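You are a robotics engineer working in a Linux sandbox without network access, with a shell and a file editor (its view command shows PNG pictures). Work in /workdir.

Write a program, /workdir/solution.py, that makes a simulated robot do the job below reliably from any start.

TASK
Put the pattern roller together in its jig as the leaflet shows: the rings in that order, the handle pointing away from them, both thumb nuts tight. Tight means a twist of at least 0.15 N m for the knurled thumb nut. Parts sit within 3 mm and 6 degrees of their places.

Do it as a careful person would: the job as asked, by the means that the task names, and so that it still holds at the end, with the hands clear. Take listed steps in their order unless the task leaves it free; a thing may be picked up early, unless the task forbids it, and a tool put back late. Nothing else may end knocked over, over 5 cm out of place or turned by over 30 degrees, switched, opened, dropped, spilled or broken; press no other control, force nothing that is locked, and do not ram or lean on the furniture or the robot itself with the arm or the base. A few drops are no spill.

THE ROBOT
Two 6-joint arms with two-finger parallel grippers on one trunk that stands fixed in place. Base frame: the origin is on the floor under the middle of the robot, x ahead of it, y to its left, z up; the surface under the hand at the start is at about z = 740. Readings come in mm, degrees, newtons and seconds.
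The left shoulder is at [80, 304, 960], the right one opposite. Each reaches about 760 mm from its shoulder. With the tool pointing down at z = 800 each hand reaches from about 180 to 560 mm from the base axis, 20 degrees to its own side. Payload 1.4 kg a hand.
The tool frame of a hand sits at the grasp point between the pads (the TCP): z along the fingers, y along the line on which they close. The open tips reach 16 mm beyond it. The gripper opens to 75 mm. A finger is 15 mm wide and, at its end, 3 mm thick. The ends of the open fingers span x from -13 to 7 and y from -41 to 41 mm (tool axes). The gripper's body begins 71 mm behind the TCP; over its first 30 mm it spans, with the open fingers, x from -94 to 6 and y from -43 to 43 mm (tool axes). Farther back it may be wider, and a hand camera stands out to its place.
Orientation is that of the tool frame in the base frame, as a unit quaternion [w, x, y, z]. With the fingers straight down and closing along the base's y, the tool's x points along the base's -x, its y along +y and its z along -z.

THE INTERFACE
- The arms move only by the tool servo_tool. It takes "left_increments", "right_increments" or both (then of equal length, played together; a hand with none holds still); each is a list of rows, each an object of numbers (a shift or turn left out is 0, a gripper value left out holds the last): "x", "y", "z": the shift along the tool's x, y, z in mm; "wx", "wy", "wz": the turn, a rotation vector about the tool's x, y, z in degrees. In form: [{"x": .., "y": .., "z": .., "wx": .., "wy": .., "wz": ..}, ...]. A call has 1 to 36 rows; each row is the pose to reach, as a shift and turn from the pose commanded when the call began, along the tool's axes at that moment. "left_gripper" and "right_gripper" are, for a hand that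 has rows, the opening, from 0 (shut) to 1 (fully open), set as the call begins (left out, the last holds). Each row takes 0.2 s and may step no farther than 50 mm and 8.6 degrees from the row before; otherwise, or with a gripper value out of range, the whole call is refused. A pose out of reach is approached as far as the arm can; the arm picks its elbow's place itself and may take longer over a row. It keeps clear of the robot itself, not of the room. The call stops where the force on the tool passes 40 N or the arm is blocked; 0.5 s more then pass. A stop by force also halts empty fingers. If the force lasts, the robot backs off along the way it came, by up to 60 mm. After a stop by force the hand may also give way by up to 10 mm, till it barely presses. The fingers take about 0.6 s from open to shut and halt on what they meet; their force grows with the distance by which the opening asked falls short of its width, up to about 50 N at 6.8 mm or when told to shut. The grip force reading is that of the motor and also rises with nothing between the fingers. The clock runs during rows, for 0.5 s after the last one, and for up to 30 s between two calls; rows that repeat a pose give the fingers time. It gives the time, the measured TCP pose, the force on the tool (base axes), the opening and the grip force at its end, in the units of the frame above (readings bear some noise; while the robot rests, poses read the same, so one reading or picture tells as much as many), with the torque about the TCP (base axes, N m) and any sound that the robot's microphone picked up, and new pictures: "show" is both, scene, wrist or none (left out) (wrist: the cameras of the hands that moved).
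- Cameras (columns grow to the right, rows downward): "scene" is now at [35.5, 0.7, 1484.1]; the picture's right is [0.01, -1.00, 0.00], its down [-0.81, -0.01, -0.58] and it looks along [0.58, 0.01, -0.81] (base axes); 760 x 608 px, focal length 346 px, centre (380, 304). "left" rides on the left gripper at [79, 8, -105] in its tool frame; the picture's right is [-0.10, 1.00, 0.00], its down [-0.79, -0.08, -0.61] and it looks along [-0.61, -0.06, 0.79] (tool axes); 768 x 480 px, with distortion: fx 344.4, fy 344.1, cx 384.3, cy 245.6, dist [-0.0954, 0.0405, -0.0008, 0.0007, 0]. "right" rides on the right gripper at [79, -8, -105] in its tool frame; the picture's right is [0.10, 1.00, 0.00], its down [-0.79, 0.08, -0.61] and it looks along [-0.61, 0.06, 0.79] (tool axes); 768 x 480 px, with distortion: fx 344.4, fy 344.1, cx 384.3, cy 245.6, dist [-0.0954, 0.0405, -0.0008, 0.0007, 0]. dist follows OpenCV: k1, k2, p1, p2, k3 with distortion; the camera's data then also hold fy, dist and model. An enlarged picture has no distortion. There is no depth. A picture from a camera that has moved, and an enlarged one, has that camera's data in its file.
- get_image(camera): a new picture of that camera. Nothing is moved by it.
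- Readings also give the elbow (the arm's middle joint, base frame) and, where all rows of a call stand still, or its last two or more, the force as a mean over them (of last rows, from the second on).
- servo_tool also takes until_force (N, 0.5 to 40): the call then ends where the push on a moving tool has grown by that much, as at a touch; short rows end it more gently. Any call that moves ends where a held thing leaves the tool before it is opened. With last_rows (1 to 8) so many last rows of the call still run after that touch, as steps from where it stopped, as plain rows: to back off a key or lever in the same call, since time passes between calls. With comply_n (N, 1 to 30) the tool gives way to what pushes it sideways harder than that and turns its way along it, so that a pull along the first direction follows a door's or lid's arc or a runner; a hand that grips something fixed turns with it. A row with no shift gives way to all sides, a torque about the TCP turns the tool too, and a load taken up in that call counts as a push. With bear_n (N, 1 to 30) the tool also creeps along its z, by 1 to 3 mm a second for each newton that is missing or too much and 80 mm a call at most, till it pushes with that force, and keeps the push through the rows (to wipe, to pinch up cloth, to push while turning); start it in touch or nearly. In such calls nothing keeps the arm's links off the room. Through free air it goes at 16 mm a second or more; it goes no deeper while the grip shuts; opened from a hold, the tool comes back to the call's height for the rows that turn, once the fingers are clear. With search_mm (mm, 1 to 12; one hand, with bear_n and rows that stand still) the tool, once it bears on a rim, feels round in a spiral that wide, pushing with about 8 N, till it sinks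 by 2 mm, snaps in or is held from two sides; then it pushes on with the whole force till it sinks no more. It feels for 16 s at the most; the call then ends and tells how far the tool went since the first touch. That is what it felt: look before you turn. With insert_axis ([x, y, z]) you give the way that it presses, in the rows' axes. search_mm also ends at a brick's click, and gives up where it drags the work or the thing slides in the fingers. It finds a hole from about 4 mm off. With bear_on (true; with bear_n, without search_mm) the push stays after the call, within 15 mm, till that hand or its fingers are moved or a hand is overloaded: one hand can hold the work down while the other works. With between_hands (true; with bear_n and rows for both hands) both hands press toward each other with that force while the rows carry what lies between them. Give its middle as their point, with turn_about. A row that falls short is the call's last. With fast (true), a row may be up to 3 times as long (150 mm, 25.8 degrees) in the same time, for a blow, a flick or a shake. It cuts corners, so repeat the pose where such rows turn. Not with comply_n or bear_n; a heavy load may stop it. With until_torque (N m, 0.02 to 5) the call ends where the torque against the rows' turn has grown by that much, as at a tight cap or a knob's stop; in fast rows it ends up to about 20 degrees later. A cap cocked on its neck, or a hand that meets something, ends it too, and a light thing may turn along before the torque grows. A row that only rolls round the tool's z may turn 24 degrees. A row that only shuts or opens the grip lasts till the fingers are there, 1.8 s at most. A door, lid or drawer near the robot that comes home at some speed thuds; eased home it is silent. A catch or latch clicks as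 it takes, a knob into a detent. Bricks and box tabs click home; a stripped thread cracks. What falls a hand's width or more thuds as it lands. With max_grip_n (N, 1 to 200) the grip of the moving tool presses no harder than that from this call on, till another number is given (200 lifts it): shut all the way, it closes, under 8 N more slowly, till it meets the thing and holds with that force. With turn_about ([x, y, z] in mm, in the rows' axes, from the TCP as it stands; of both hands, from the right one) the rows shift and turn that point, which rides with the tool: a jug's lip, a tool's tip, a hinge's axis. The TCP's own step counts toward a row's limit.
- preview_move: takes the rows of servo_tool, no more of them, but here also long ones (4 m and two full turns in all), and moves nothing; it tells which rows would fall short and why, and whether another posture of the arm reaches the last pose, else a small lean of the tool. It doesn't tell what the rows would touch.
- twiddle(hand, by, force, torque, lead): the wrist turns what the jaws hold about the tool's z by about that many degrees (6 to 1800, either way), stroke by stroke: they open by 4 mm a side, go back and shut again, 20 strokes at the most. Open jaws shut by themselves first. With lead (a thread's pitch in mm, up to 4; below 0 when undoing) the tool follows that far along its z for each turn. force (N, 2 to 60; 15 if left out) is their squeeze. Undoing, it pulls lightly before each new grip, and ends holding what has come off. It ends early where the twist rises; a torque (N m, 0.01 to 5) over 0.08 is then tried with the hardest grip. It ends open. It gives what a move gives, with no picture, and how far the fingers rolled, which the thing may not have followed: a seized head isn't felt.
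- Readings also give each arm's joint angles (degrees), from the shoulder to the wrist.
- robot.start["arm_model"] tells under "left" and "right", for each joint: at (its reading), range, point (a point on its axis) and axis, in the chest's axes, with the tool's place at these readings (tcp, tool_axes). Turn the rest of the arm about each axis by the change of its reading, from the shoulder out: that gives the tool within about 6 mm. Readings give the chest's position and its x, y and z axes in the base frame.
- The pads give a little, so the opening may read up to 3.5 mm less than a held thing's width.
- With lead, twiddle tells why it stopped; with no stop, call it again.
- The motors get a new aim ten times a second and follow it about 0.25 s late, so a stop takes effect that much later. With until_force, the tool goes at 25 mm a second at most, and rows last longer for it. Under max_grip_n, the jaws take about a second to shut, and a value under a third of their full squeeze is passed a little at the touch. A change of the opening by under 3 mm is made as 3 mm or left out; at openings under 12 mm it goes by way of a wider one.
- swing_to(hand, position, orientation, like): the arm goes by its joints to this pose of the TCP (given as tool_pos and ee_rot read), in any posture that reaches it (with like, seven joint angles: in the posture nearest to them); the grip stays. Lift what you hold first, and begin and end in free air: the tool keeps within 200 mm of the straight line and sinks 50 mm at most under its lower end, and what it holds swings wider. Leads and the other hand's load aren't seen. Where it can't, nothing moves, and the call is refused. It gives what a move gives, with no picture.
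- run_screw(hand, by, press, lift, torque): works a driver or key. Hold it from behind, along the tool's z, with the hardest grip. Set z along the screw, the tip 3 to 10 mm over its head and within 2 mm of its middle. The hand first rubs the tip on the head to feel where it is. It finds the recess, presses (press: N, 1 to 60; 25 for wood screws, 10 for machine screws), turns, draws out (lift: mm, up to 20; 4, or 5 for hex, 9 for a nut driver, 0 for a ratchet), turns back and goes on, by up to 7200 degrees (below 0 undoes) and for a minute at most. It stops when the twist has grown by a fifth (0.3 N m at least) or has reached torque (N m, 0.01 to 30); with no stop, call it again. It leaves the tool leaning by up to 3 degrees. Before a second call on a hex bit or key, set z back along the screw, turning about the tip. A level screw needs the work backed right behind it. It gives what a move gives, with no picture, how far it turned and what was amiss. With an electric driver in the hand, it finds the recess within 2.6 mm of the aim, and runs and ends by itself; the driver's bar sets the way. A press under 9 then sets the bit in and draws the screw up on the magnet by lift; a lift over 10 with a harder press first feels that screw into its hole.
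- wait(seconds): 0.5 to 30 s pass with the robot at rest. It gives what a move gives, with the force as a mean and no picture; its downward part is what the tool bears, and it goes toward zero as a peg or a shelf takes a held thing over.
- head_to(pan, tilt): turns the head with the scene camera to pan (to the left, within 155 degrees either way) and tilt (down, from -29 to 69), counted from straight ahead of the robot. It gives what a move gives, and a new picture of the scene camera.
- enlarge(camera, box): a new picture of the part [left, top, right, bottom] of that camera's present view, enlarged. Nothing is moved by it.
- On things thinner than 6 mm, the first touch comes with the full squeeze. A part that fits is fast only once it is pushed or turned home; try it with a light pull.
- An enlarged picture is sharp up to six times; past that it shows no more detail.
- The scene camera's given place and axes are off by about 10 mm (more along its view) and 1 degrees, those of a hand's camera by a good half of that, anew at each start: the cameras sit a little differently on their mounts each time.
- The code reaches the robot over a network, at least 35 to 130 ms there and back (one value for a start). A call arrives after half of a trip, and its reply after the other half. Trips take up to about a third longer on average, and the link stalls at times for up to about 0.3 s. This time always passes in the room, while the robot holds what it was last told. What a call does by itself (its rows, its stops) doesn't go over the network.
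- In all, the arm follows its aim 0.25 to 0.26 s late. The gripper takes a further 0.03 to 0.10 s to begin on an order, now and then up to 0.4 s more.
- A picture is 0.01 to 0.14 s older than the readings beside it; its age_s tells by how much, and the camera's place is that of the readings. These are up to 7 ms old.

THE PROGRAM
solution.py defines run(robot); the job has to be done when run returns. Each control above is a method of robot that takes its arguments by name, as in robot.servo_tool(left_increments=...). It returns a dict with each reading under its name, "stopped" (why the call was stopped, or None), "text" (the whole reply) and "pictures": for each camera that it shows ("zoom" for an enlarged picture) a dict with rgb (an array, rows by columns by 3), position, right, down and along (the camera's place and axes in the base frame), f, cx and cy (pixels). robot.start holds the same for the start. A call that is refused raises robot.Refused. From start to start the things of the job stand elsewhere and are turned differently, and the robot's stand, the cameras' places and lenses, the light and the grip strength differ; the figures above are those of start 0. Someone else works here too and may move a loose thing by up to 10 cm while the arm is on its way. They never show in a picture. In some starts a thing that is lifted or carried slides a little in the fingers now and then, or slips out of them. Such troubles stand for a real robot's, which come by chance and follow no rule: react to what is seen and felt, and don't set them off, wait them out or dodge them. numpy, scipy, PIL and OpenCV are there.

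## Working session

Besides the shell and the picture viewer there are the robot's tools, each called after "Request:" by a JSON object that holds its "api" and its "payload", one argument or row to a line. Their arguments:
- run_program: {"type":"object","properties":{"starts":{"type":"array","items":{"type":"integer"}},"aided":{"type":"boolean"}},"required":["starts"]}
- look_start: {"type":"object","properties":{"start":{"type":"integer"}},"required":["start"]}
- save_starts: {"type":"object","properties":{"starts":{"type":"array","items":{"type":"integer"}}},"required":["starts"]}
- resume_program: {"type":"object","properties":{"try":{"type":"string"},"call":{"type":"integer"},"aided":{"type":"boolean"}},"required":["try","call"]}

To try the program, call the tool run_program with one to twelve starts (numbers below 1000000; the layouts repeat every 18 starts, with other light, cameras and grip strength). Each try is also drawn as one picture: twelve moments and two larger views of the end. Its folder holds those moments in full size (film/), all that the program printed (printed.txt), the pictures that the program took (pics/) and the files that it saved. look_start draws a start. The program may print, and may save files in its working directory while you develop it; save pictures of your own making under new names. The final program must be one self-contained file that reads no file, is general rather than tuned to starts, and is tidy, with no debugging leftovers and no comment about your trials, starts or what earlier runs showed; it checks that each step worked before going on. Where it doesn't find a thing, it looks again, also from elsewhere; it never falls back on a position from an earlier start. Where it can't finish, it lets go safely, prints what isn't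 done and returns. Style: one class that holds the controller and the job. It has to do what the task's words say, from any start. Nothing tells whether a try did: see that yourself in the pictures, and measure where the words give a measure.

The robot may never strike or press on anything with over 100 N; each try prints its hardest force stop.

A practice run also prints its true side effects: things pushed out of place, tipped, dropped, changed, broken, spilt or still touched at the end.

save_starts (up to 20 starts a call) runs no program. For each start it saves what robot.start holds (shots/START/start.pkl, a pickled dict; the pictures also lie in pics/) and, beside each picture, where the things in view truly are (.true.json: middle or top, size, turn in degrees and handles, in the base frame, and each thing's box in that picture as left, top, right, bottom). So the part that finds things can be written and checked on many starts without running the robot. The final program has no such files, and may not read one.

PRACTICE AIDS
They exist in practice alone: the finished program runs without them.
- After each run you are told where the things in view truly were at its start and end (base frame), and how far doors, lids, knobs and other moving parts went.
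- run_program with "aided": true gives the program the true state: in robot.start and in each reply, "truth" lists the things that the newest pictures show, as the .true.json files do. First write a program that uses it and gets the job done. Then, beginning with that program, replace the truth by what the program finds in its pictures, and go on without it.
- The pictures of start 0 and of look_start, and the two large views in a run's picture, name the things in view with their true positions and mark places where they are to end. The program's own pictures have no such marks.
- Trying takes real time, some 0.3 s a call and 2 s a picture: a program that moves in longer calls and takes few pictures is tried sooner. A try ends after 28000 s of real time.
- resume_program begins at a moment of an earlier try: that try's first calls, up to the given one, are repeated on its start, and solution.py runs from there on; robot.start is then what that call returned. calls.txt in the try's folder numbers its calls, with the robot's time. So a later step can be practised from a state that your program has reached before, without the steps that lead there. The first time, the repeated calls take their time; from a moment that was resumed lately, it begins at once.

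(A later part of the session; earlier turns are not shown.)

```bash
cd /workdir && cat src/b_models.py src/e_parts.py
```

```text
# The work: heights above the board, and the parts' shapes. The board's own height is a first guess.
BOARD_HEIGHT, TABLE, FOOT, SHOULDER, TIP = 752., -12., 8., 120.8, 141.8
JIG = shift(35, 20, 0)
ROUND_ROD, SQUARE_ROD = 25., -25.
ROD_ENDS = carry(JIG, np.array([(0, y, z) for y in (-33, 33) for z in (100, TIP + 3)]))
LYING = turn(1, 90)


def both_faces(half, loops):
    return [(points + side * half * UP, side, weight) for side in (1, -1) for points, weight in loops]


BOARD_TOP = shape([block(-.01, 0, 150, 380)], step=10)
BOARD = shape([block(TABLE + .5, 0, 149.5, 379.3)], step=8)
BENCH = shape([block(TABLE - 30, TABLE, 400, 600, at=(185, 0))], step=100)
FITTINGS = shape([block(0, FOOT - .15, 27.4, 52.4, at=JIG[:2, 3])]
                 + [block(0, 5, 20, 3, at=(-35, y)) for y in (-188, -212)]
                 + [lathe((0, 3.5), (14, 3.5), at=(90, y), sides=16) for y in (-200, -260)])
FRAME = shape([lathe((FOOT, 3.97), (SHOULDER - .4, 3.97), (SHOULDER, 3.6), at=(0, ROUND_ROD), sides=32),
               block(FOOT, SHOULDER - .7, 3.9, 3.9, at=(0, SQUARE_ROD))]
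              + [lathe((SHOULDER - drop, 2.96), (TIP - 1.4, 2.96), (TIP, 2), at=(0, y), sides=24)
                 for y, drop in ((ROUND_ROD, 0), (SQUARE_ROD, .7))],
              [(loop(FOOT, 13, 38, 4), 1, 1)], step=2)
RING = shape([lathe((-8.05, 18.3), (-6.9, 19.6), (6.9, 19.6), (8.05, 18.3), sides=56)],
             both_faces(8.05, [(loop(0, 18.3, sides=56), 1), (loop(0, 7.98), 3), (loop(0, 4.42), 3)]), trust=.4)
BUSH = shape([lathe((-4.05, 10.4), (-3.35, 11), (3.35, 11), (4.05, 10.4))],
             both_faces(4.05, [(loop(0, 4.75), 2)]), step=1.5)
SLEEVE = shape([lathe((-22.2, 8.46), (-21.55, 8.95), (21.55, 8.95), (22.2, 8.46))],
               both_faces(22.2, [(loop(0, 6.25), 1)]))
NUT = shape([lathe((-2.8, 11.9), (-1.5, 12.25), (5.7, 12.25), (7.05, 11.4)), lathe((-7, 7.1), (-2.8, 7.1))],
            both_faces(7.05, [(loop(0, 3.64), 2)]), step=1.5)
PLATE = shape([block(-4, 4, 38, 13.05, 4.2)],
              both_faces(4, [(loop(0, 3.3, at=(x, 0), sides=24), 2) for x in (25, -25)]))
HANDLE = shape([block(-12, 12, 12.05, 12.05, 3.2),
                carry(LYING, lathe((12, 7.5), (45, 11), (85, 12), (108, 10.4), (114, 5.1), sides=32))],
               both_faces(12, [(loop(0, 4.32, 4.32), 2)]))


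# The hand, in the tool's frame. A finger's inner face is at y = 0.
FINGER_LINE = np.array([(-55.1, 2.5, -38), (-6.7, 0, 15.4), (6, 0, 16), (6, 3.1, 17.2), (6.3, 7.8, -10.7),
                        (6.4, 22, -45)])
FINGER_CUTS = [[(x, y, z) for x in (6.5, front) for y in (0, thick)]
               for z, front, thick in ((16, -7, 3), (-11, -31, 8), (-45, -69, 22), (-58, -94, 28), (-71, -94, 30))]
FINGER_LINES = {side: shape([], [(FINGER_LINE * (1, side, 1), -1, 1)], step=1.) for side in (1, -1)}
FINGERS = {side: shape([np.array(cuts) * (1, side, 1) for cuts in (FINGER_CUTS[0] + FINGER_CUTS[1],
                                                                   sum(FINGER_CUTS[1:], []))]) for side in (1, -1)}
PALM = shape([block(-101, -71, 51, 46, at=(-44, 0)), lathe((-205, 36), (-101, 32), at=(-44, 0), sides=12),
              block(-137, -113, 48, 18, at=(28, 0)), carry(shift(79, 0, -105) @ turn(1, -37.5), block(-30, 0, 18, 27))])
FINGER_CRUST, PALM_CRUST = crust(FINGERS[1], 5), crust(PALM, 8)

# The arm: offsets from joint to joint, the joints' axes and ranges, and (link, kg, centre) of its masses.
LINKS = np.array([(20., 0, 0), (0, 0, 264), (-60, 0, 245), (0, 0, 74), (0, 0, 0)])
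AXES, TOOL = (2, 1, 1, 1, 0, 2), np.array([44.2, 0, 166.3])
LOWEST, HIGHEST = np.array([-148, -88, 25, -88, 2, -118]), np.array([173, 118, 175, 88, 178, 118])
MASSES = [(1, 1.4, (0, 0, 132)), (2, 1., (-30, 0, 122)), (3, .45, (0, 0, 50)), (4, .4, (0, 0, 20)), (5, .7, (5, 0, 70))]
# Its errors: joint offsets, joint sag per N m, the stand's pose, the camera's mount, and the part of the stand's
# shift that fades near full stretch, where it would take the elbow more than the fading turn.
USUAL_ERRORS = np.r_[np.zeros(6), 0, .04, .05, .7, .9, 1.2, np.zeros(15)]
ERROR_SPREAD = np.r_[.5, .7, 1.2, 2, 2, 3.5, .01, .1, .3, .4, .5, 1, np.repeat([12, 1, 6, .5, 12], 3)]
FADING_TURN = np.radians(8)
# The play between the first joint's motor and its link, either way.
BACKLASH = .13

# What the hands keep out of: the things at the table's ends, all beyond them and, in the base frame, the robot.
CLUTTER = shape([block(TABLE, 105, 200, 120, at=(260, y)) for y in (-535, 535)]
                + [block(TABLE, 600, 600, 50, at=(0, y)) for y in (-660, 660)], step=500)
TRUNK = shape([block(700, 880, 150, 600), lathe((700, 70), (1500, 70), sides=12)]
              + [lathe((700, 72), (1080, 72), at=(60, y), sides=12) for y in (-300, 300)], step=500)
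MARGINS, HEADROOM = np.array([2., 4, 7, 12, 22]), 52.
CELL, FLOOR_PLAN = 1.5, np.mgrid[-600:460:1.5, -700:700:1.5].astype(np.float32)
PARKED = np.array([-28, -1.5, 97, 84.5, 90, -28])
PAD, STANDOFF, LIFT, HOVER, GRIP_FORCE = np.array([-.5, 0, 6]), 55., 10., 2., 30.

FLIP, ABOUT_TURN, SPINS = turn(0, 180), turn(2, 180), turn(2, np.arange(0, 360, 10))
AROUND, HALF_AROUND = np.arange(0, 360, 30), np.arange(0, 180, 15)


def kind(form, colour, count, width, rests, leans=(), holds=SPINS, twins=(*SPINS, *SPINS @ FLIP), sides=(EYE, FLIP)):
    """What is known of a kind of part.

    Rests and leans are how it may be found, sides how it may be laid down. Holds are the frames on whose y the
    fingers close across its width, twins the turns that make no difference to it or that its holes' play allows."""
    return Record(form=form, colour=colour, count=count, width=width, rests=rests, leans=leans, sides=sides,
                  half=form.corners[:, 2].max(), round=holds is SPINS, holds=np.array(holds), twins=np.array(twins))


DISC_RESTS = [EYE, *turn(2, HALF_AROUND) @ LYING]
DISC_LEANS = [*turn(2, AROUND) @ turn(1, 18), *turn(2, AROUND) @ turn(1, 35)]
KINDS = {
    'teal ring': kind(RING, 'teal', 2, 40, DISC_RESTS, DISC_LEANS),
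    'pink ring': kind(RING, 'pink', 2, 40, DISC_RESTS, DISC_LEANS),
    'yellow ring': kind(RING, 'yellow', 2, 40, DISC_RESTS, DISC_LEANS),
    'sleeve': kind(SLEEVE, 'black', 2, 18, DISC_RESTS),
    'plate': kind(PLATE, 'red', 1, 26,
                  rests=[*turn(2, np.arange(0, 180, 6)), *turn(2, np.arange(0, 180, 10)) @ turn(0, 90)],
                  holds=[shift(x, 0, 0) @ way for x in (0, -12, 12, -24, 24) for way in (EYE, ABOUT_TURN)],
                  twins=[turn(0, roll + cant) @ way for roll in (0, 180) for cant in (0, -2, 2, -3, 3, -4, 4)
                         for way in (EYE, ABOUT_TURN)]),
    'handle': kind(HANDLE, 'wood', 1, 22, sides=turn(0, [0, 90, 180, 270]), twins=[EYE, FLIP],
                   rests=[pose @ turn(0, roll) for pose in turn(2, np.arange(0, 360, 6)) for roll in (0, 90)],
                   holds=[shift(x, 0, 0) @ turn(0, roll) @ way for x in (38, 58) for roll in HALF_AROUND
                          for way in (EYE, ABOUT_TURN)]),
    'nut': kind(NUT, 'brass', 2, 24, sides=turn(1, [0, 90, 105, 180]), twins=SPINS,
                rests=[EYE, FLIP, *SPINS[::2] @ LYING],
                leans=[*turn(2, AROUND) @ turn(1, 30), *turn(2, AROUND) @ turn(1, 150)]),
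    'bush': kind(BUSH, 'white', 2, 22, DISC_RESTS, DISC_LEANS),
}


def step_of(index, name, y, z):
    """A step of the leaflet: a part's seat, the rims that its underside passes, the height above the seat at
    which it is let go, and that under which it can't have got stuck on the way."""
    half = KINDS[name].half
    rims = [rim for rim in (TIP, SHOULDER) if rim > z - half + 5]
    drop = {'handle': 1., 'plate': 3., 'nut': 7.}.get(name) or np.clip(SHOULDER - 10 + half - z, 3.5, 50)
    home = {'handle': 2.5, 'plate': 2.5, 'nut': 9.5}.get(name, 4.5)
    return Record(index=index, name=name, pose=JIG @ shift(0, y, z) @ turn(2, -90), rims=rims, drop=drop, home=home)


STEPS = [step_of(index, *seat) for index, seat in enumerate([
    ('bush', ROUND_ROD, 12), ('sleeve', SQUARE_ROD, 30), ('teal ring', ROUND_ROD, 24),
    ('yellow ring', ROUND_ROD, 40), ('pink ring', ROUND_ROD, 56), ('handle', SQUARE_ROD, 64),
    ('pink ring', ROUND_ROD, 72), ('teal ring', ROUND_ROD, 88), ('yellow ring', ROUND_ROD, 104),
    ('bush', ROUND_ROD, 116), ('sleeve', SQUARE_ROD, 98), ('plate', 0, 124.5),
    ('nut', ROUND_ROD, 135.5), ('nut', SQUARE_ROD, 135.5)])]
# Where to feel for a hole, along and across the camera's line of sight.
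FEELERS = [(0, 0), (0, 0), (-.8, 0), (.8, 0), (0, 0), (-1.5, 0), (0, .6), (0, -.6), (1.5, 0), (-.8, 0),
           (-2.2, 0), (2.2, 0)]
# The cant at which a ring's hole touches the stud at the top and is centred on it at the bottom.
CANT = 5.3
# The twist that the nuts are tightened with, in N m, and the fingers' opening between two strokes.
TIGHT, NUT_OPENING = .3, 33.


    # ---------------------------------------------------------------- finding the parts

    @staticmethod
    def coloured(rgb, colour):
        """Which pixels of a white-balanced picture have the colour."""
        red, green, blue = np.moveaxis(np.log(rgb + 8), -1, 0)
        warm, cold, light = red - green, blue - green, np.log((rgb.max(-1) + 8) / 136)
        glare = (abs(warm) < .06) & (light > .15)
        return {
            'teal': lambda: warm < -.45,
            'pink': lambda: (warm > .5) & (cold > .27 * warm + .04),
            'red': lambda: (warm > .5) & (cold > -.3) & (cold < .27 * warm + .04),
            'yellow': lambda: (abs(warm - .25) < .32) & (cold < -.6),
            'brass': lambda: (abs(warm - .25) < .32) & ((cold < -.45) | (light > .62) & (cold < -.12) | glare),
            'white': lambda: (abs(warm - .04) < .16) & (cold > -.09) & (light > .17),
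            'black': lambda: (abs(warm) < .3) & (abs(cold) < .3) & (light < -.8),
            'wood': lambda: (warm > .17) & (warm < .5) & (cold < -.2) & (cold > -.6),
        }[colour]()

    def stencil(self, view, things, grow=0):
        """The pixels that the things cover."""
        mask = np.zeros(view.rgb.shape[:2], np.uint8)
        for form, pose in things:
            for points in form.solids:
                pixels, distance = self.project(view, carry(pose, points))
                if distance.min() > 10:
                    hull = cv2.convexHull(pixels.round().astype(np.int32))
                    cv2.fillConvexPoly(mask, hull, 1)
                    if grow:
                        cv2.polylines(mask, [hull], True, 1, 2 * grow)
        return mask > 0

    def colour_share(self, view, name, pose, screens):
        """How much more of the part's colour its place in the picture has than the surround; None if unseen."""
        known = KINDS[name]
        pixels, distance = self.project(view, carry(pose, known.form.corners))
        rim = int(6 * view.f / max(distance.min(), 60)) + 1
        low, high = (bound.clip(0, view.rgb.shape[1::-1]).astype(int)
                     for bound in (pixels.min(0) - rim, pixels.max(0) + rim))
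        if distance.min() < 20 or (high <= low).any():
            return None
        crop = Record(rgb=view.rgb[low[1]:high[1], low[0]:high[0]], pose=view.pose, f=view.f, centre=view.centre - low)
        eye, covered = view.pose[:3, 3], self.stencil(crop, [(known.form, pose)])
        skin = carry(pose, known.form.skin[::3])
        nearer = [thing for thing in screens if self.hidden(eye, skin, [thing], -.5).any()]
        inside = covered & ~self.stencil(crop, nearer)
        if inside.sum() < .4 * cv2.contourArea(cv2.convexHull(pixels.astype(np.float32))):
            return None
        match = self.coloured(crop.rgb, known.colour)
        surround = match[~covered & ~self.stencil(crop, screens)]
        return match[inside].mean() - (surround.mean() if surround.size and name != 'handle' else 0)

    @staticmethod
    def clearance(form, pose):
        """How far a part is from what it could lie on; below zero if sunk in."""
        skin = carry(pose, form.skin)
        return min(depth(support, skin).min() for support in (BENCH, BOARD, FITTINGS))

    def hole_on_top(self, view, pose):
        """Whether the top of the handle's head is dark in its middle."""
        across = np.cross(UP, pose[:3, 0])
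        spots = np.array([[pose[:3, 3] + 12 * UP + size * (i * pose[:3, 0] + j * across)
                           for i in (-1, 1) for j in (-1, 1)] for size in (1.5, 7.5)])
        middle, rim = np.median(self.sample(view.rgb, self.project(view, spots)[0]).sum(-1), axis=1)
        return middle < .72 * rim

    def settle(self, view, name, pose, way, play):
        """Lays a measured part onto the first support along a way, within the play; level if nearly so."""
        if name == 'handle' and self.hole_on_top(view, pose) != (abs(pose[2, 2]) > .7):
            pose = pose @ turn(0, 90)
        axis = abs(pose[2, :3]).argmax()
        lean = np.cross(pose[:3, axis] * np.sign(pose[2, axis]), UP)
        if KINDS[name].round and axis != 2:
            lean = unit(np.cross(UP, pose[:3, 2])) * pose[2, 2]
        if norm(lean) < (.14 if KINDS[name].width < 25 else .07):
            pose = moved(pose, np.r_[0, 0, 0, np.degrees(lean)])
        steps = np.linspace(-play, play, 61)
        room = np.array([self.clearance(KINDS[name].form, shift(way * step) @ pose) for step in steps])
        for k in np.flatnonzero((room[:-1] > 0) & (room[1:] <= 0))[:1]:
            pose = shift(way * (steps[k] + (steps[1] - steps[0]) * room[k] / (room[k] - room[k + 1]))) @ pose
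        return pose

    def identify(self, view, name, pixel, screens):
        """The part's best pose around a pixel, and how well it agrees with the picture (0 to 1)."""
        known = KINDS[name]
        middle = (known.form.corners.min(0) + known.form.corners.max(0)) / 2
        radius = max(14, .4 * np.ptp(known.form.corners[:, 0]))

        def guess(attitude):
            height = -carry(attitude, known.form.corners)[:, 2].min()
            place = self.ground(view, pixel, height)
            if (abs(place[:2]) > (150, 380)).any():
                place = self.ground(view, pixel, height + TABLE)
            pose = shift(place) @ attitude @ shift(-middle)
            score, slide = self.seek(view, [(known.form, pose)], radius, screens)
            return score, slide @ pose

        best = (0., None)
        for attitudes in (known.rests, known.leans):
            for score, pose in sorted(map(guess, attitudes), key=lambda found: -found[0])[:3]:
                if score < .3:
                    break
                pose = self.fit([view], [(known.form, pose)], pose[:3, 3], (8, 8, 8, 5, 5, 8), screens,
                                reaches=(4, 3, 2, 2))[0] @ pose
                score = self.seek(view, [(known.form, pose)], 0, screens)[0]
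                score *= min(1, (self.colour_share(view, name, pose, screens) or 0) / .35)
                if score > best[0] + .015:
                    best = score, pose
            if best[0] > .85:
                break
        if best[1] is None:
            return best
        return best[0], self.settle(view, name, best[1], unit(best[1][:3, 3] - view.pose[:3, 3]), 30)

    @staticmethod
    def bars(plan):
        """For each 2 mm cell of a mask, how well it suits a bar of the handle's size with nothing beside it."""
        x, y = np.mgrid[-70:71:2, -70:71:2]
        scores = []
        for angle in np.radians(HALF_AROUND):
            along, across = abs(x * np.cos(angle) + y * np.sin(angle)), abs(y * np.cos(angle) - x * np.sin(angle))
            bar, flanks = (along < 60) & (across < 10), (along < 60) & (abs(across - 22) < 6)
            kernel = bar / bar.sum() - flanks / flanks.sum()
            scores.append(cv2.filter2D(plan, -1, kernel, borderType=cv2.BORDER_CONSTANT))
        return np.max(scores, 0)

    def detect(self, view, name, wanted, screens):
        """Up to so many poses of this kind of part on the table, apart from the screens."""
        known = KINDS[name]
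        x, y = np.mgrid[-215:235:2, -590:591:2]
        pixels, distance = self.project(view, np.dstack([x, y, np.full(x.shape, 8.)]))
        shown = (distance > 0) & (pixels > 0).all(-1) & (pixels < view.rgb.shape[1::-1]).all(-1)
        free = self.sample(self.stencil(view, screens, 2).astype(np.float32), pixels) < .5
        plan = (self.coloured(self.sample(view.rgb, pixels), known.colour) & shown & free).astype(np.float32)
        if name == 'handle':
            plan = self.bars(plan)
        else:
            plan = cv2.GaussianBlur(plan, (0, 0), known.width / 6) - 1.5 * cv2.blur(plan, (41, 41))
        found = []
        for _ in range(wanted + 10):
            spot = np.unravel_index(plan.argmax(), plan.shape)
            if plan[spot] < .1 or sum(score > .68 for score, _ in found) == wanted:
                break
            score, pose = self.identify(view, name, pixels[spot], screens)
            plan[np.hypot(x - x[spot], y - y[spot]) < known.width * .6 + 10] = 0
            if score:
                score -= .1 * sum(norm(pose[:3, 3] - place) < 8 for place in self.doubted)
            if score > .6 and all(norm(pose[:3, 3] - other[:3, 3]) > 12 for _, other in found):
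                found.append((score, pose))
        return sorted(found, key=lambda item: -item[0])[:wanted]

    def refine(self, view, name, guesses, screens, slack=(4, 4, 4, 8, 8, 8), squash=EYE):
        """The part's pose in a close view, found from the best of the guesses, and the share of its outline seen."""
        form = KINDS[name].form
        tries = [(*self.seek(view, [(form, pose @ squash)], 9, screens), pose) for pose in guesses]
        _, slide, pose = max(tries, key=lambda found: found[0])
        fits = [(*self.fit([view], [(form, start @ squash)], start[:3, 3], slack, screens, reaches), start)
                for start, reaches in ((slide @ pose, (14, 10, 6, 4, 3, 2)), (pose, (5, 4, 3, 2)))]
        motion, share, _, pose = fits[int(fits[1][1] > fits[0][1] + .03)]
        spin = gap(EYE, inv(pose) @ motion @ pose)[5] * KINDS[name].round
        return motion @ pose @ turn(2, -spin), share

    def find_on_rod(self, view, step, screens):
        """The pose of a step's part if the view shows it anywhere on its rod, else None."""
        known, seat = KINDS[step.name], step.pose[2, 3]
        rises = np.arange(0, step.rims[-1] + known.half + 2 - seat, 1.5)
        poses = [shift(rise * UP) @ step.pose for rise in rises]
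        if step.name == 'handle':
            poses += [poses[-1] @ shift(0, 0, rise) @ turn(1, droop) for rise in (0, 2) for droop in (5, 10, 15)]
        scores = np.array([self.seek(view, [(known.form, pose)], 1.5, screens)[0] for pose in poses])
        best, slack = (0., None), (.2, .2, 2, .1, .1, .1)
        for k in np.argsort(-scores)[:4]:
            if scores[k] > max(.5, .8 * scores.max()):
                motion, share, _ = self.fit([view], [(known.form, poses[k])], poses[k][:3, 3], slack, screens)
                best = max(best, (share, motion @ poses[k]), key=lambda found: found[0])
        return best[1]
```

Request:
{"api": "run_program", "payload": {
  "starts": [63,70,71,54]
}}

```text
start 63: the program ran to its end; ended at 1635 s after 1425 calls; force stops 0; side effects: none; picture: runs/038_start63/film.png
truly, at the start (base frame, mm): white bush middle [559.0, 215.0, 756.0], turned 131.0 degrees; teal pattern ring middle [507.0, 436.0, 760.0], turned -73.0 degrees; yellow pattern ring middle [511.0, 149.0, 760.0], turned -90.0 degrees; pink pattern ring middle [577.0, 277.0, 760.0], turned 85.0 degrees; pink pattern ring middle [619.0, 207.0, 760.0], turned -128.0 degrees; teal pattern ring middle [420.0, 431.0, 760.0], turned 139.0 degrees; yellow pattern ring middle [439.0, 283.0, 760.0], turned 53.0 degrees; white bush middle [622.0, 77.0, 756.0], turned 31.0 degrees; black sleeve middle [438.0, -138.0, 774.0], turned -144.0 degrees; black sleeve middle [429.0, -90.0, 774.0], turned -49.0 degrees; wooden handle middle [358.0, -119.0, 752.0], turned -92.0 degrees; side plate middle [500.0, -130.0, 761.0], turned -87.0 degrees; knurled thumb nut middle [562.0, -67.0, 759.0], turned 77.0 degrees; knurled thumb nut middle [663.0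, -61.0, 759.0], turned -117.0 degrees
truly, at the end (base frame, mm): white bush middle [570.0, 115.0, 764.0], turned 120.0 degrees; teal pattern ring middle [570.0, 115.0, 776.0], turned -135.0 degrees; yellow pattern ring middle [570.0, 115.0, 856.0], turned -79.0 degrees; pink pattern ring middle [570.0, 115.0, 808.0], turned 36.0 degrees; pink pattern ring middle [570.0, 115.0, 824.0], turned 177.0 degrees; teal pattern ring middle [570.0, 115.0, 840.0], turned 109.0 degrees; yellow pattern ring middle [570.0, 115.0, 792.0], turned 3.0 degrees; white bush middle [570.0, 115.0, 868.0], turned 14.0 degrees; black sleeve middle [570.0, 65.0, 850.0], turned -104.0 degrees; black sleeve middle [570.0, 65.0, 782.0], turned -41.0 degrees; wooden handle middle [571.0, 14.0, 816.0], turned -90.0 degrees; side plate middle [570.0, 90.0, 877.0], turned -89.0 degrees; knurled thumb nut middle [570.0, 65.0, 888.0], turned -6.0 degrees; knurled thumb nut middle [570.0, 115.0, 888.0], turned -145.0 degrees
Making room: it is not where it was
Making room: it is not where it was
Step 6, handle: it is not to be seen on its rod
Step 7, pink ring: it won't go over the rod
Step 7, pink ring: it is not where it was
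The roller is put together and both nuts are tight.

start 70: the program ran to its end; ended at 1573 s after 1303 calls; force stops 0; side effects: none; picture: runs/038_start70/film.png
truly, at the start (base frame, mm): white bush middle [250.0, 50.0, 756.0], turned 33.0 degrees; teal pattern ring middle [296.0, 155.0, 760.0], turned 176.0 degrees; yellow pattern ring middle [479.0, -3.0, 760.0], turned -178.0 degrees; pink pattern ring middle [359.0, 112.0, 760.0], turned 59.0 degrees; pink pattern ring middle [390.0, 20.0, 760.0], turned -176.0 degrees; teal pattern ring middle [514.0, 218.0, 760.0], turned -159.0 degrees; yellow pattern ring middle [228.0, 128.0, 757.0], turned -47.0 degrees; white bush middle [526.0, -219.0, 756.0], turned -33.0 degrees; black sleeve middle [451.0, -248.0, 774.0], turned -169.0 degrees; black sleeve middle [457.0, -405.0, 774.0], turned 33.0 degrees; wooden handle middle [428.0, -355.0, 764.0], turned 171.0 degrees; side plate middle [350.0, -280.0, 761.0], turned -87.0 degrees; knurled thumb nut middle [334.0, -150.0, 759.0], turned 37.0 degrees; knurled thumb nut middle [454.0, -197.0, 759.0], turned 83.0 degrees; roller frame middle [420.0, -60.0, 823.0], turned -90.0 degrees; roller project board middle [385.0, -80.0, 753.0], turned -90.0 degrees
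truly, at the end (base frame, mm): white bush middle [419.0, -34.0, 764.0], turned 26.0 degrees; teal pattern ring middle [420.0, -35.0, 840.0], turned 84.0 degrees; yellow pattern ring middle [419.0, -35.0, 792.0], turned -173.0 degrees; pink pattern ring middle [419.0, -35.0, 808.0], turned -19.0 degrees; pink pattern ring middle [420.0, -35.0, 824.0], turned 155.0 degrees; teal pattern ring middle [420.0, -35.0, 776.0], turned 124.0 degrees; yellow pattern ring middle [420.0, -35.0, 856.0], turned 126.0 degrees; white bush middle [420.0, -35.0, 868.0], turned -51.0 degrees; black sleeve middle [419.0, -85.0, 782.0], turned 177.0 degrees; black sleeve middle [420.0, -85.0, 850.0], turned 9.0 degrees; wooden handle middle [420.0, -136.0, 816.0], turned -90.0 degrees; side plate middle [419.0, -60.0, 877.0], turned -90.0 degrees; knurled thumb nut middle [420.0, -35.0, 888.0], turned 35.0 degrees; knurled thumb nut middle [420.0, -85.0, 888.0], turned 56.0 degrees; spotted cloth middle [582.0, 421.0, 755.0], its own corners [[718.0, 491.0, 741.0], [503.0, 501.0, 741.0], [455.0, 343.0, 741.0], [698.0, 353.0, 742.0]], 38% lying open; teal t-shirt middle [579.0, -596.0, 772.0], its own corners (two of the hem, then the upper outer ends) [[491.0, -604.0, 742.0], [564.0, -591.0, 741.0], [624.0, -694.0, 741.0], [520.0, -520.0, 741.0]], the middle of its top edge [666.0, -619.0, 742.0], 21% lying open
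Trying the first nut: it won't go down and get tight
Trying the first nut: it won't go down and get tight
The roller is put together and both nuts are tight.

start 71: the program ran to its end; ended at 1193 s after 949 calls; force stops 0; side effects: none; picture: runs/038_start71/film.png
truly, at the start (base frame, mm): white bush middle [559.0, 134.0, 756.0], turned -25.0 degrees; teal pattern ring middle [294.0, 306.0, 760.0], turned 46.0 degrees; yellow pattern ring middle [297.0, 19.0, 760.0], turned 77.0 degrees; pink pattern ring middle [402.0, 220.0, 760.0], turned -105.0 degrees; pink pattern ring middle [422.0, 115.0, 760.0], turned 174.0 degrees; teal pattern ring middle [377.0, 410.0, 756.0], turned 46.0 degrees; yellow pattern ring middle [276.0, 188.0, 756.0], turned -77.0 degrees; white bush middle [571.0, -72.0, 756.0], turned 158.0 degrees; black sleeve middle [347.0, -178.0, 774.0], turned 94.0 degrees; black sleeve middle [512.0, -141.0, 774.0], turned 101.0 degrees; wooden handle middle [503.0, -231.0, 764.0], turned -165.0 degrees; side plate middle [400.0, -180.0, 761.0], turned -87.0 degrees; knurled thumb nut middle [469.0, -41.0, 759.0], turned 178.0 degrees; knurled thumb nut middle [581.0, -117.0, 759.0], turned -94.0 degrees; roller frame middle [470.0, 40.0, 823.0], turned -90.0 degrees; roller project board middle [435.0, 20.0, 753.0], turned -90.0 degrees
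truly, at the end (base frame, mm): white bush middle [470.0, 65.0, 764.0], turned -113.0 degrees; teal pattern ring middle [470.0, 65.0, 776.0], turned -94.0 degrees; yellow pattern ring middle [470.0, 66.0, 792.0], turned 125.0 degrees; pink pattern ring middle [470.0, 65.0, 808.0], turned 165.0 degrees; pink pattern ring middle [470.0, 65.0, 824.0], turned 135.0 degrees; teal pattern ring middle [470.0, 65.0, 840.0], turned -80.0 degrees; yellow pattern ring middle [471.0, 65.0, 856.0], turned 145.0 degrees; white bush middle [470.0, 65.0, 868.0], turned 133.0 degrees; black sleeve middle [470.0, 15.0, 850.0], turned 117.0 degrees; black sleeve middle [470.0, 15.0, 782.0], turned 109.0 degrees; wooden handle middle [470.0, -36.0, 816.0], turned -90.0 degrees; side plate middle [470.0, 40.0, 877.0], turned -90.0 degrees; knurled thumb nut middle [470.0, 65.0, 888.0], turned 96.0 degrees; knurled thumb nut middle [470.0, 15.0, 888.0], turned 174.0 degrees
The roller is put together and both nuts are tight.

start 54: the program ran to its end; ended at 1580 s after 1271 calls; force stops 0; side effects: none; picture: runs/038_start54/film.png
truly, at the start (base frame, mm): white bush middle [335.0, 240.0, 756.0], turned -90.0 degrees; teal pattern ring middle [554.0, 357.0, 760.0], turned 101.0 degrees; yellow pattern ring middle [467.0, 230.0, 760.0], turned -115.0 degrees; pink pattern ring middle [328.0, 321.0, 760.0], turned -123.0 degrees; pink pattern ring middle [390.0, 245.0, 760.0], turned 171.0 degrees; teal pattern ring middle [534.0, 458.0, 760.0], turned 172.0 degrees; yellow pattern ring middle [395.0, 340.0, 760.0], turned -90.0 degrees; white bush middle [556.0, 156.0, 756.0], turned -52.0 degrees; black sleeve middle [394.0, -157.0, 774.0], turned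 -148.0 degrees; black sleeve middle [503.0, -193.0, 774.0], turned 90.0 degrees; wooden handle middle [306.0, -98.0, 764.0], turned 158.0 degrees; side plate middle [400.0, -80.0, 761.0], turned -87.0 degrees; knurled thumb nut middle [313.0, 169.0, 759.0], turned -179.0 degrees; knurled thumb nut middle [379.0, 50.0, 759.0], turned -16.0 degrees; roller frame middle [470.0, 140.0, 823.0], turned -90.0 degrees; roller project board middle [435.0, 120.0, 753.0], turned -90.0 degrees
truly, at the end (base frame, mm): white bush middle [470.0, 165.0, 764.0], turned 150.0 degrees; teal pattern ring middle [470.0, 165.0, 840.0], turned 31.0 degrees; yellow pattern ring middle [470.0, 165.0, 856.0], turned -105.0 degrees; pink pattern ring middle [470.0, 165.0, 824.0], turned -118.0 degrees; pink pattern ring middle [470.0, 165.0, 808.0], turned 98.0 degrees; teal pattern ring middle [470.0, 165.0, 776.0], turned 91.0 degrees; yellow pattern ring middle [470.0, 165.0, 792.0], turned -168.0 degrees; white bush middle [470.0, 165.0, 868.0], turned -49.0 degrees; black sleeve middle [471.0, 115.0, 782.0], turned -134.0 degrees; black sleeve middle [470.0, 116.0, 850.0], turned 134.0 degrees; wooden handle middle [471.0, 64.0, 816.0], turned -89.0 degrees; side plate middle [470.0, 140.0, 877.0], turned -90.0 degrees; knurled thumb nut middle [470.0, 165.0, 888.0], turned 92.0 degrees; knurled thumb nut middle [470.0, 115.0, 888.0], turned 147.0 degrees; roller frame middle [470.0, 140.0, 823.0], turned -89.0 degrees
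Step 6, handle: it can't be seated as it is held
Step 7, pink ring: it slipped out of the fingers
Step 7, pink ring: it is not where it was
Step 10, bush: no hand can take it to its seat
Step 13, nut: it slipped out of the fingers
Step 14, nut: it is not where it was
Step 14, nut: it is not where it was
Step 14, nut: there is no place to lay it down
Step 14, nut: it is not where it was
The roller is put together and both nuts are tight.
```

```bash
cd /workdir && ls runs/038_start70 && ls runs/038_start70/pics | wc -l && head -3 runs/038_start70/calls.txt && tail -330 runs/038_start70/calls.txt | cut -c1-150 | awk '{print}' | tail -60
```

```text
calls.txt
film
film.png
pics
printed.txt
solution.py
882
1 0.4 s preview_move
2 3.9 s servo_tool
3 4.0 s preview_move
1244 1500.0 s servo_tool
1245 1500.1 s enlarge
1246 1500.5 s enlarge
1247 1502.0 s servo_tool
1248 1505.0 s servo_tool
1249 1506.0 s servo_tool
1250 1507.3 s servo_tool
1251 1507.3 s enlarge
1252 1507.7 s enlarge
1253 1509.0 s servo_tool
1254 1512.5 s servo_tool
1255 1513.4 s servo_tool
1256 1514.8 s servo_tool
1257 1514.8 s enlarge
1258 1515.2 s enlarge
1259 1517.0 s servo_tool
1260 1520.2 s servo_tool
1261 1521.1 s servo_tool
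1262 1522.4 s servo_tool
1263 1522.5 s enlarge
1264 1522.8 s enlarge
1265 1524.2 s servo_tool
1266 1527.3 s servo_tool
1267 1528.2 s servo_tool
1268 1529.6 s servo_tool
1269 1529.6 s enlarge
1270 1529.9 s enlarge
1271 1531.4 s servo_tool
1272 1535.0 s servo_tool
1273 1535.7 s servo_tool
1274 1537.1 s servo_tool
1275 1537.1 s enlarge
1276 1537.5 s enlarge
1277 1539.3 s servo_tool
1278 1542.9 s servo_tool
1279 1543.8 s servo_tool
1280 1545.2 s servo_tool
1281 1545.2 s enlarge
1282 1545.5 s enlarge
1283 1546.9 s servo_tool
1284 1550.5 s servo_tool
1285 1551.4 s servo_tool
1286 1552.8 s servo_tool
1287 1552.8 s enlarge
1288 1553.2 s enlarge
1289 1555.1 s servo_tool
1290 1558.6 s servo_tool
1291 1559.6 s servo_tool
1292 1560.9 s servo_tool
1293 1561.0 s enlarge
1294 1561.3 s enlarge
1295 1562.6 s servo_tool
1296 1563.7 s servo_tool
1297 1564.6 s servo_tool
1298 1565.6 s servo_tool
1299 1565.6 s enlarge
1300 1566.8 s enlarge
1301 1568.3 s servo_tool
1302 1568.7 s preview_move
1303 1572.8 s servo_tool
```

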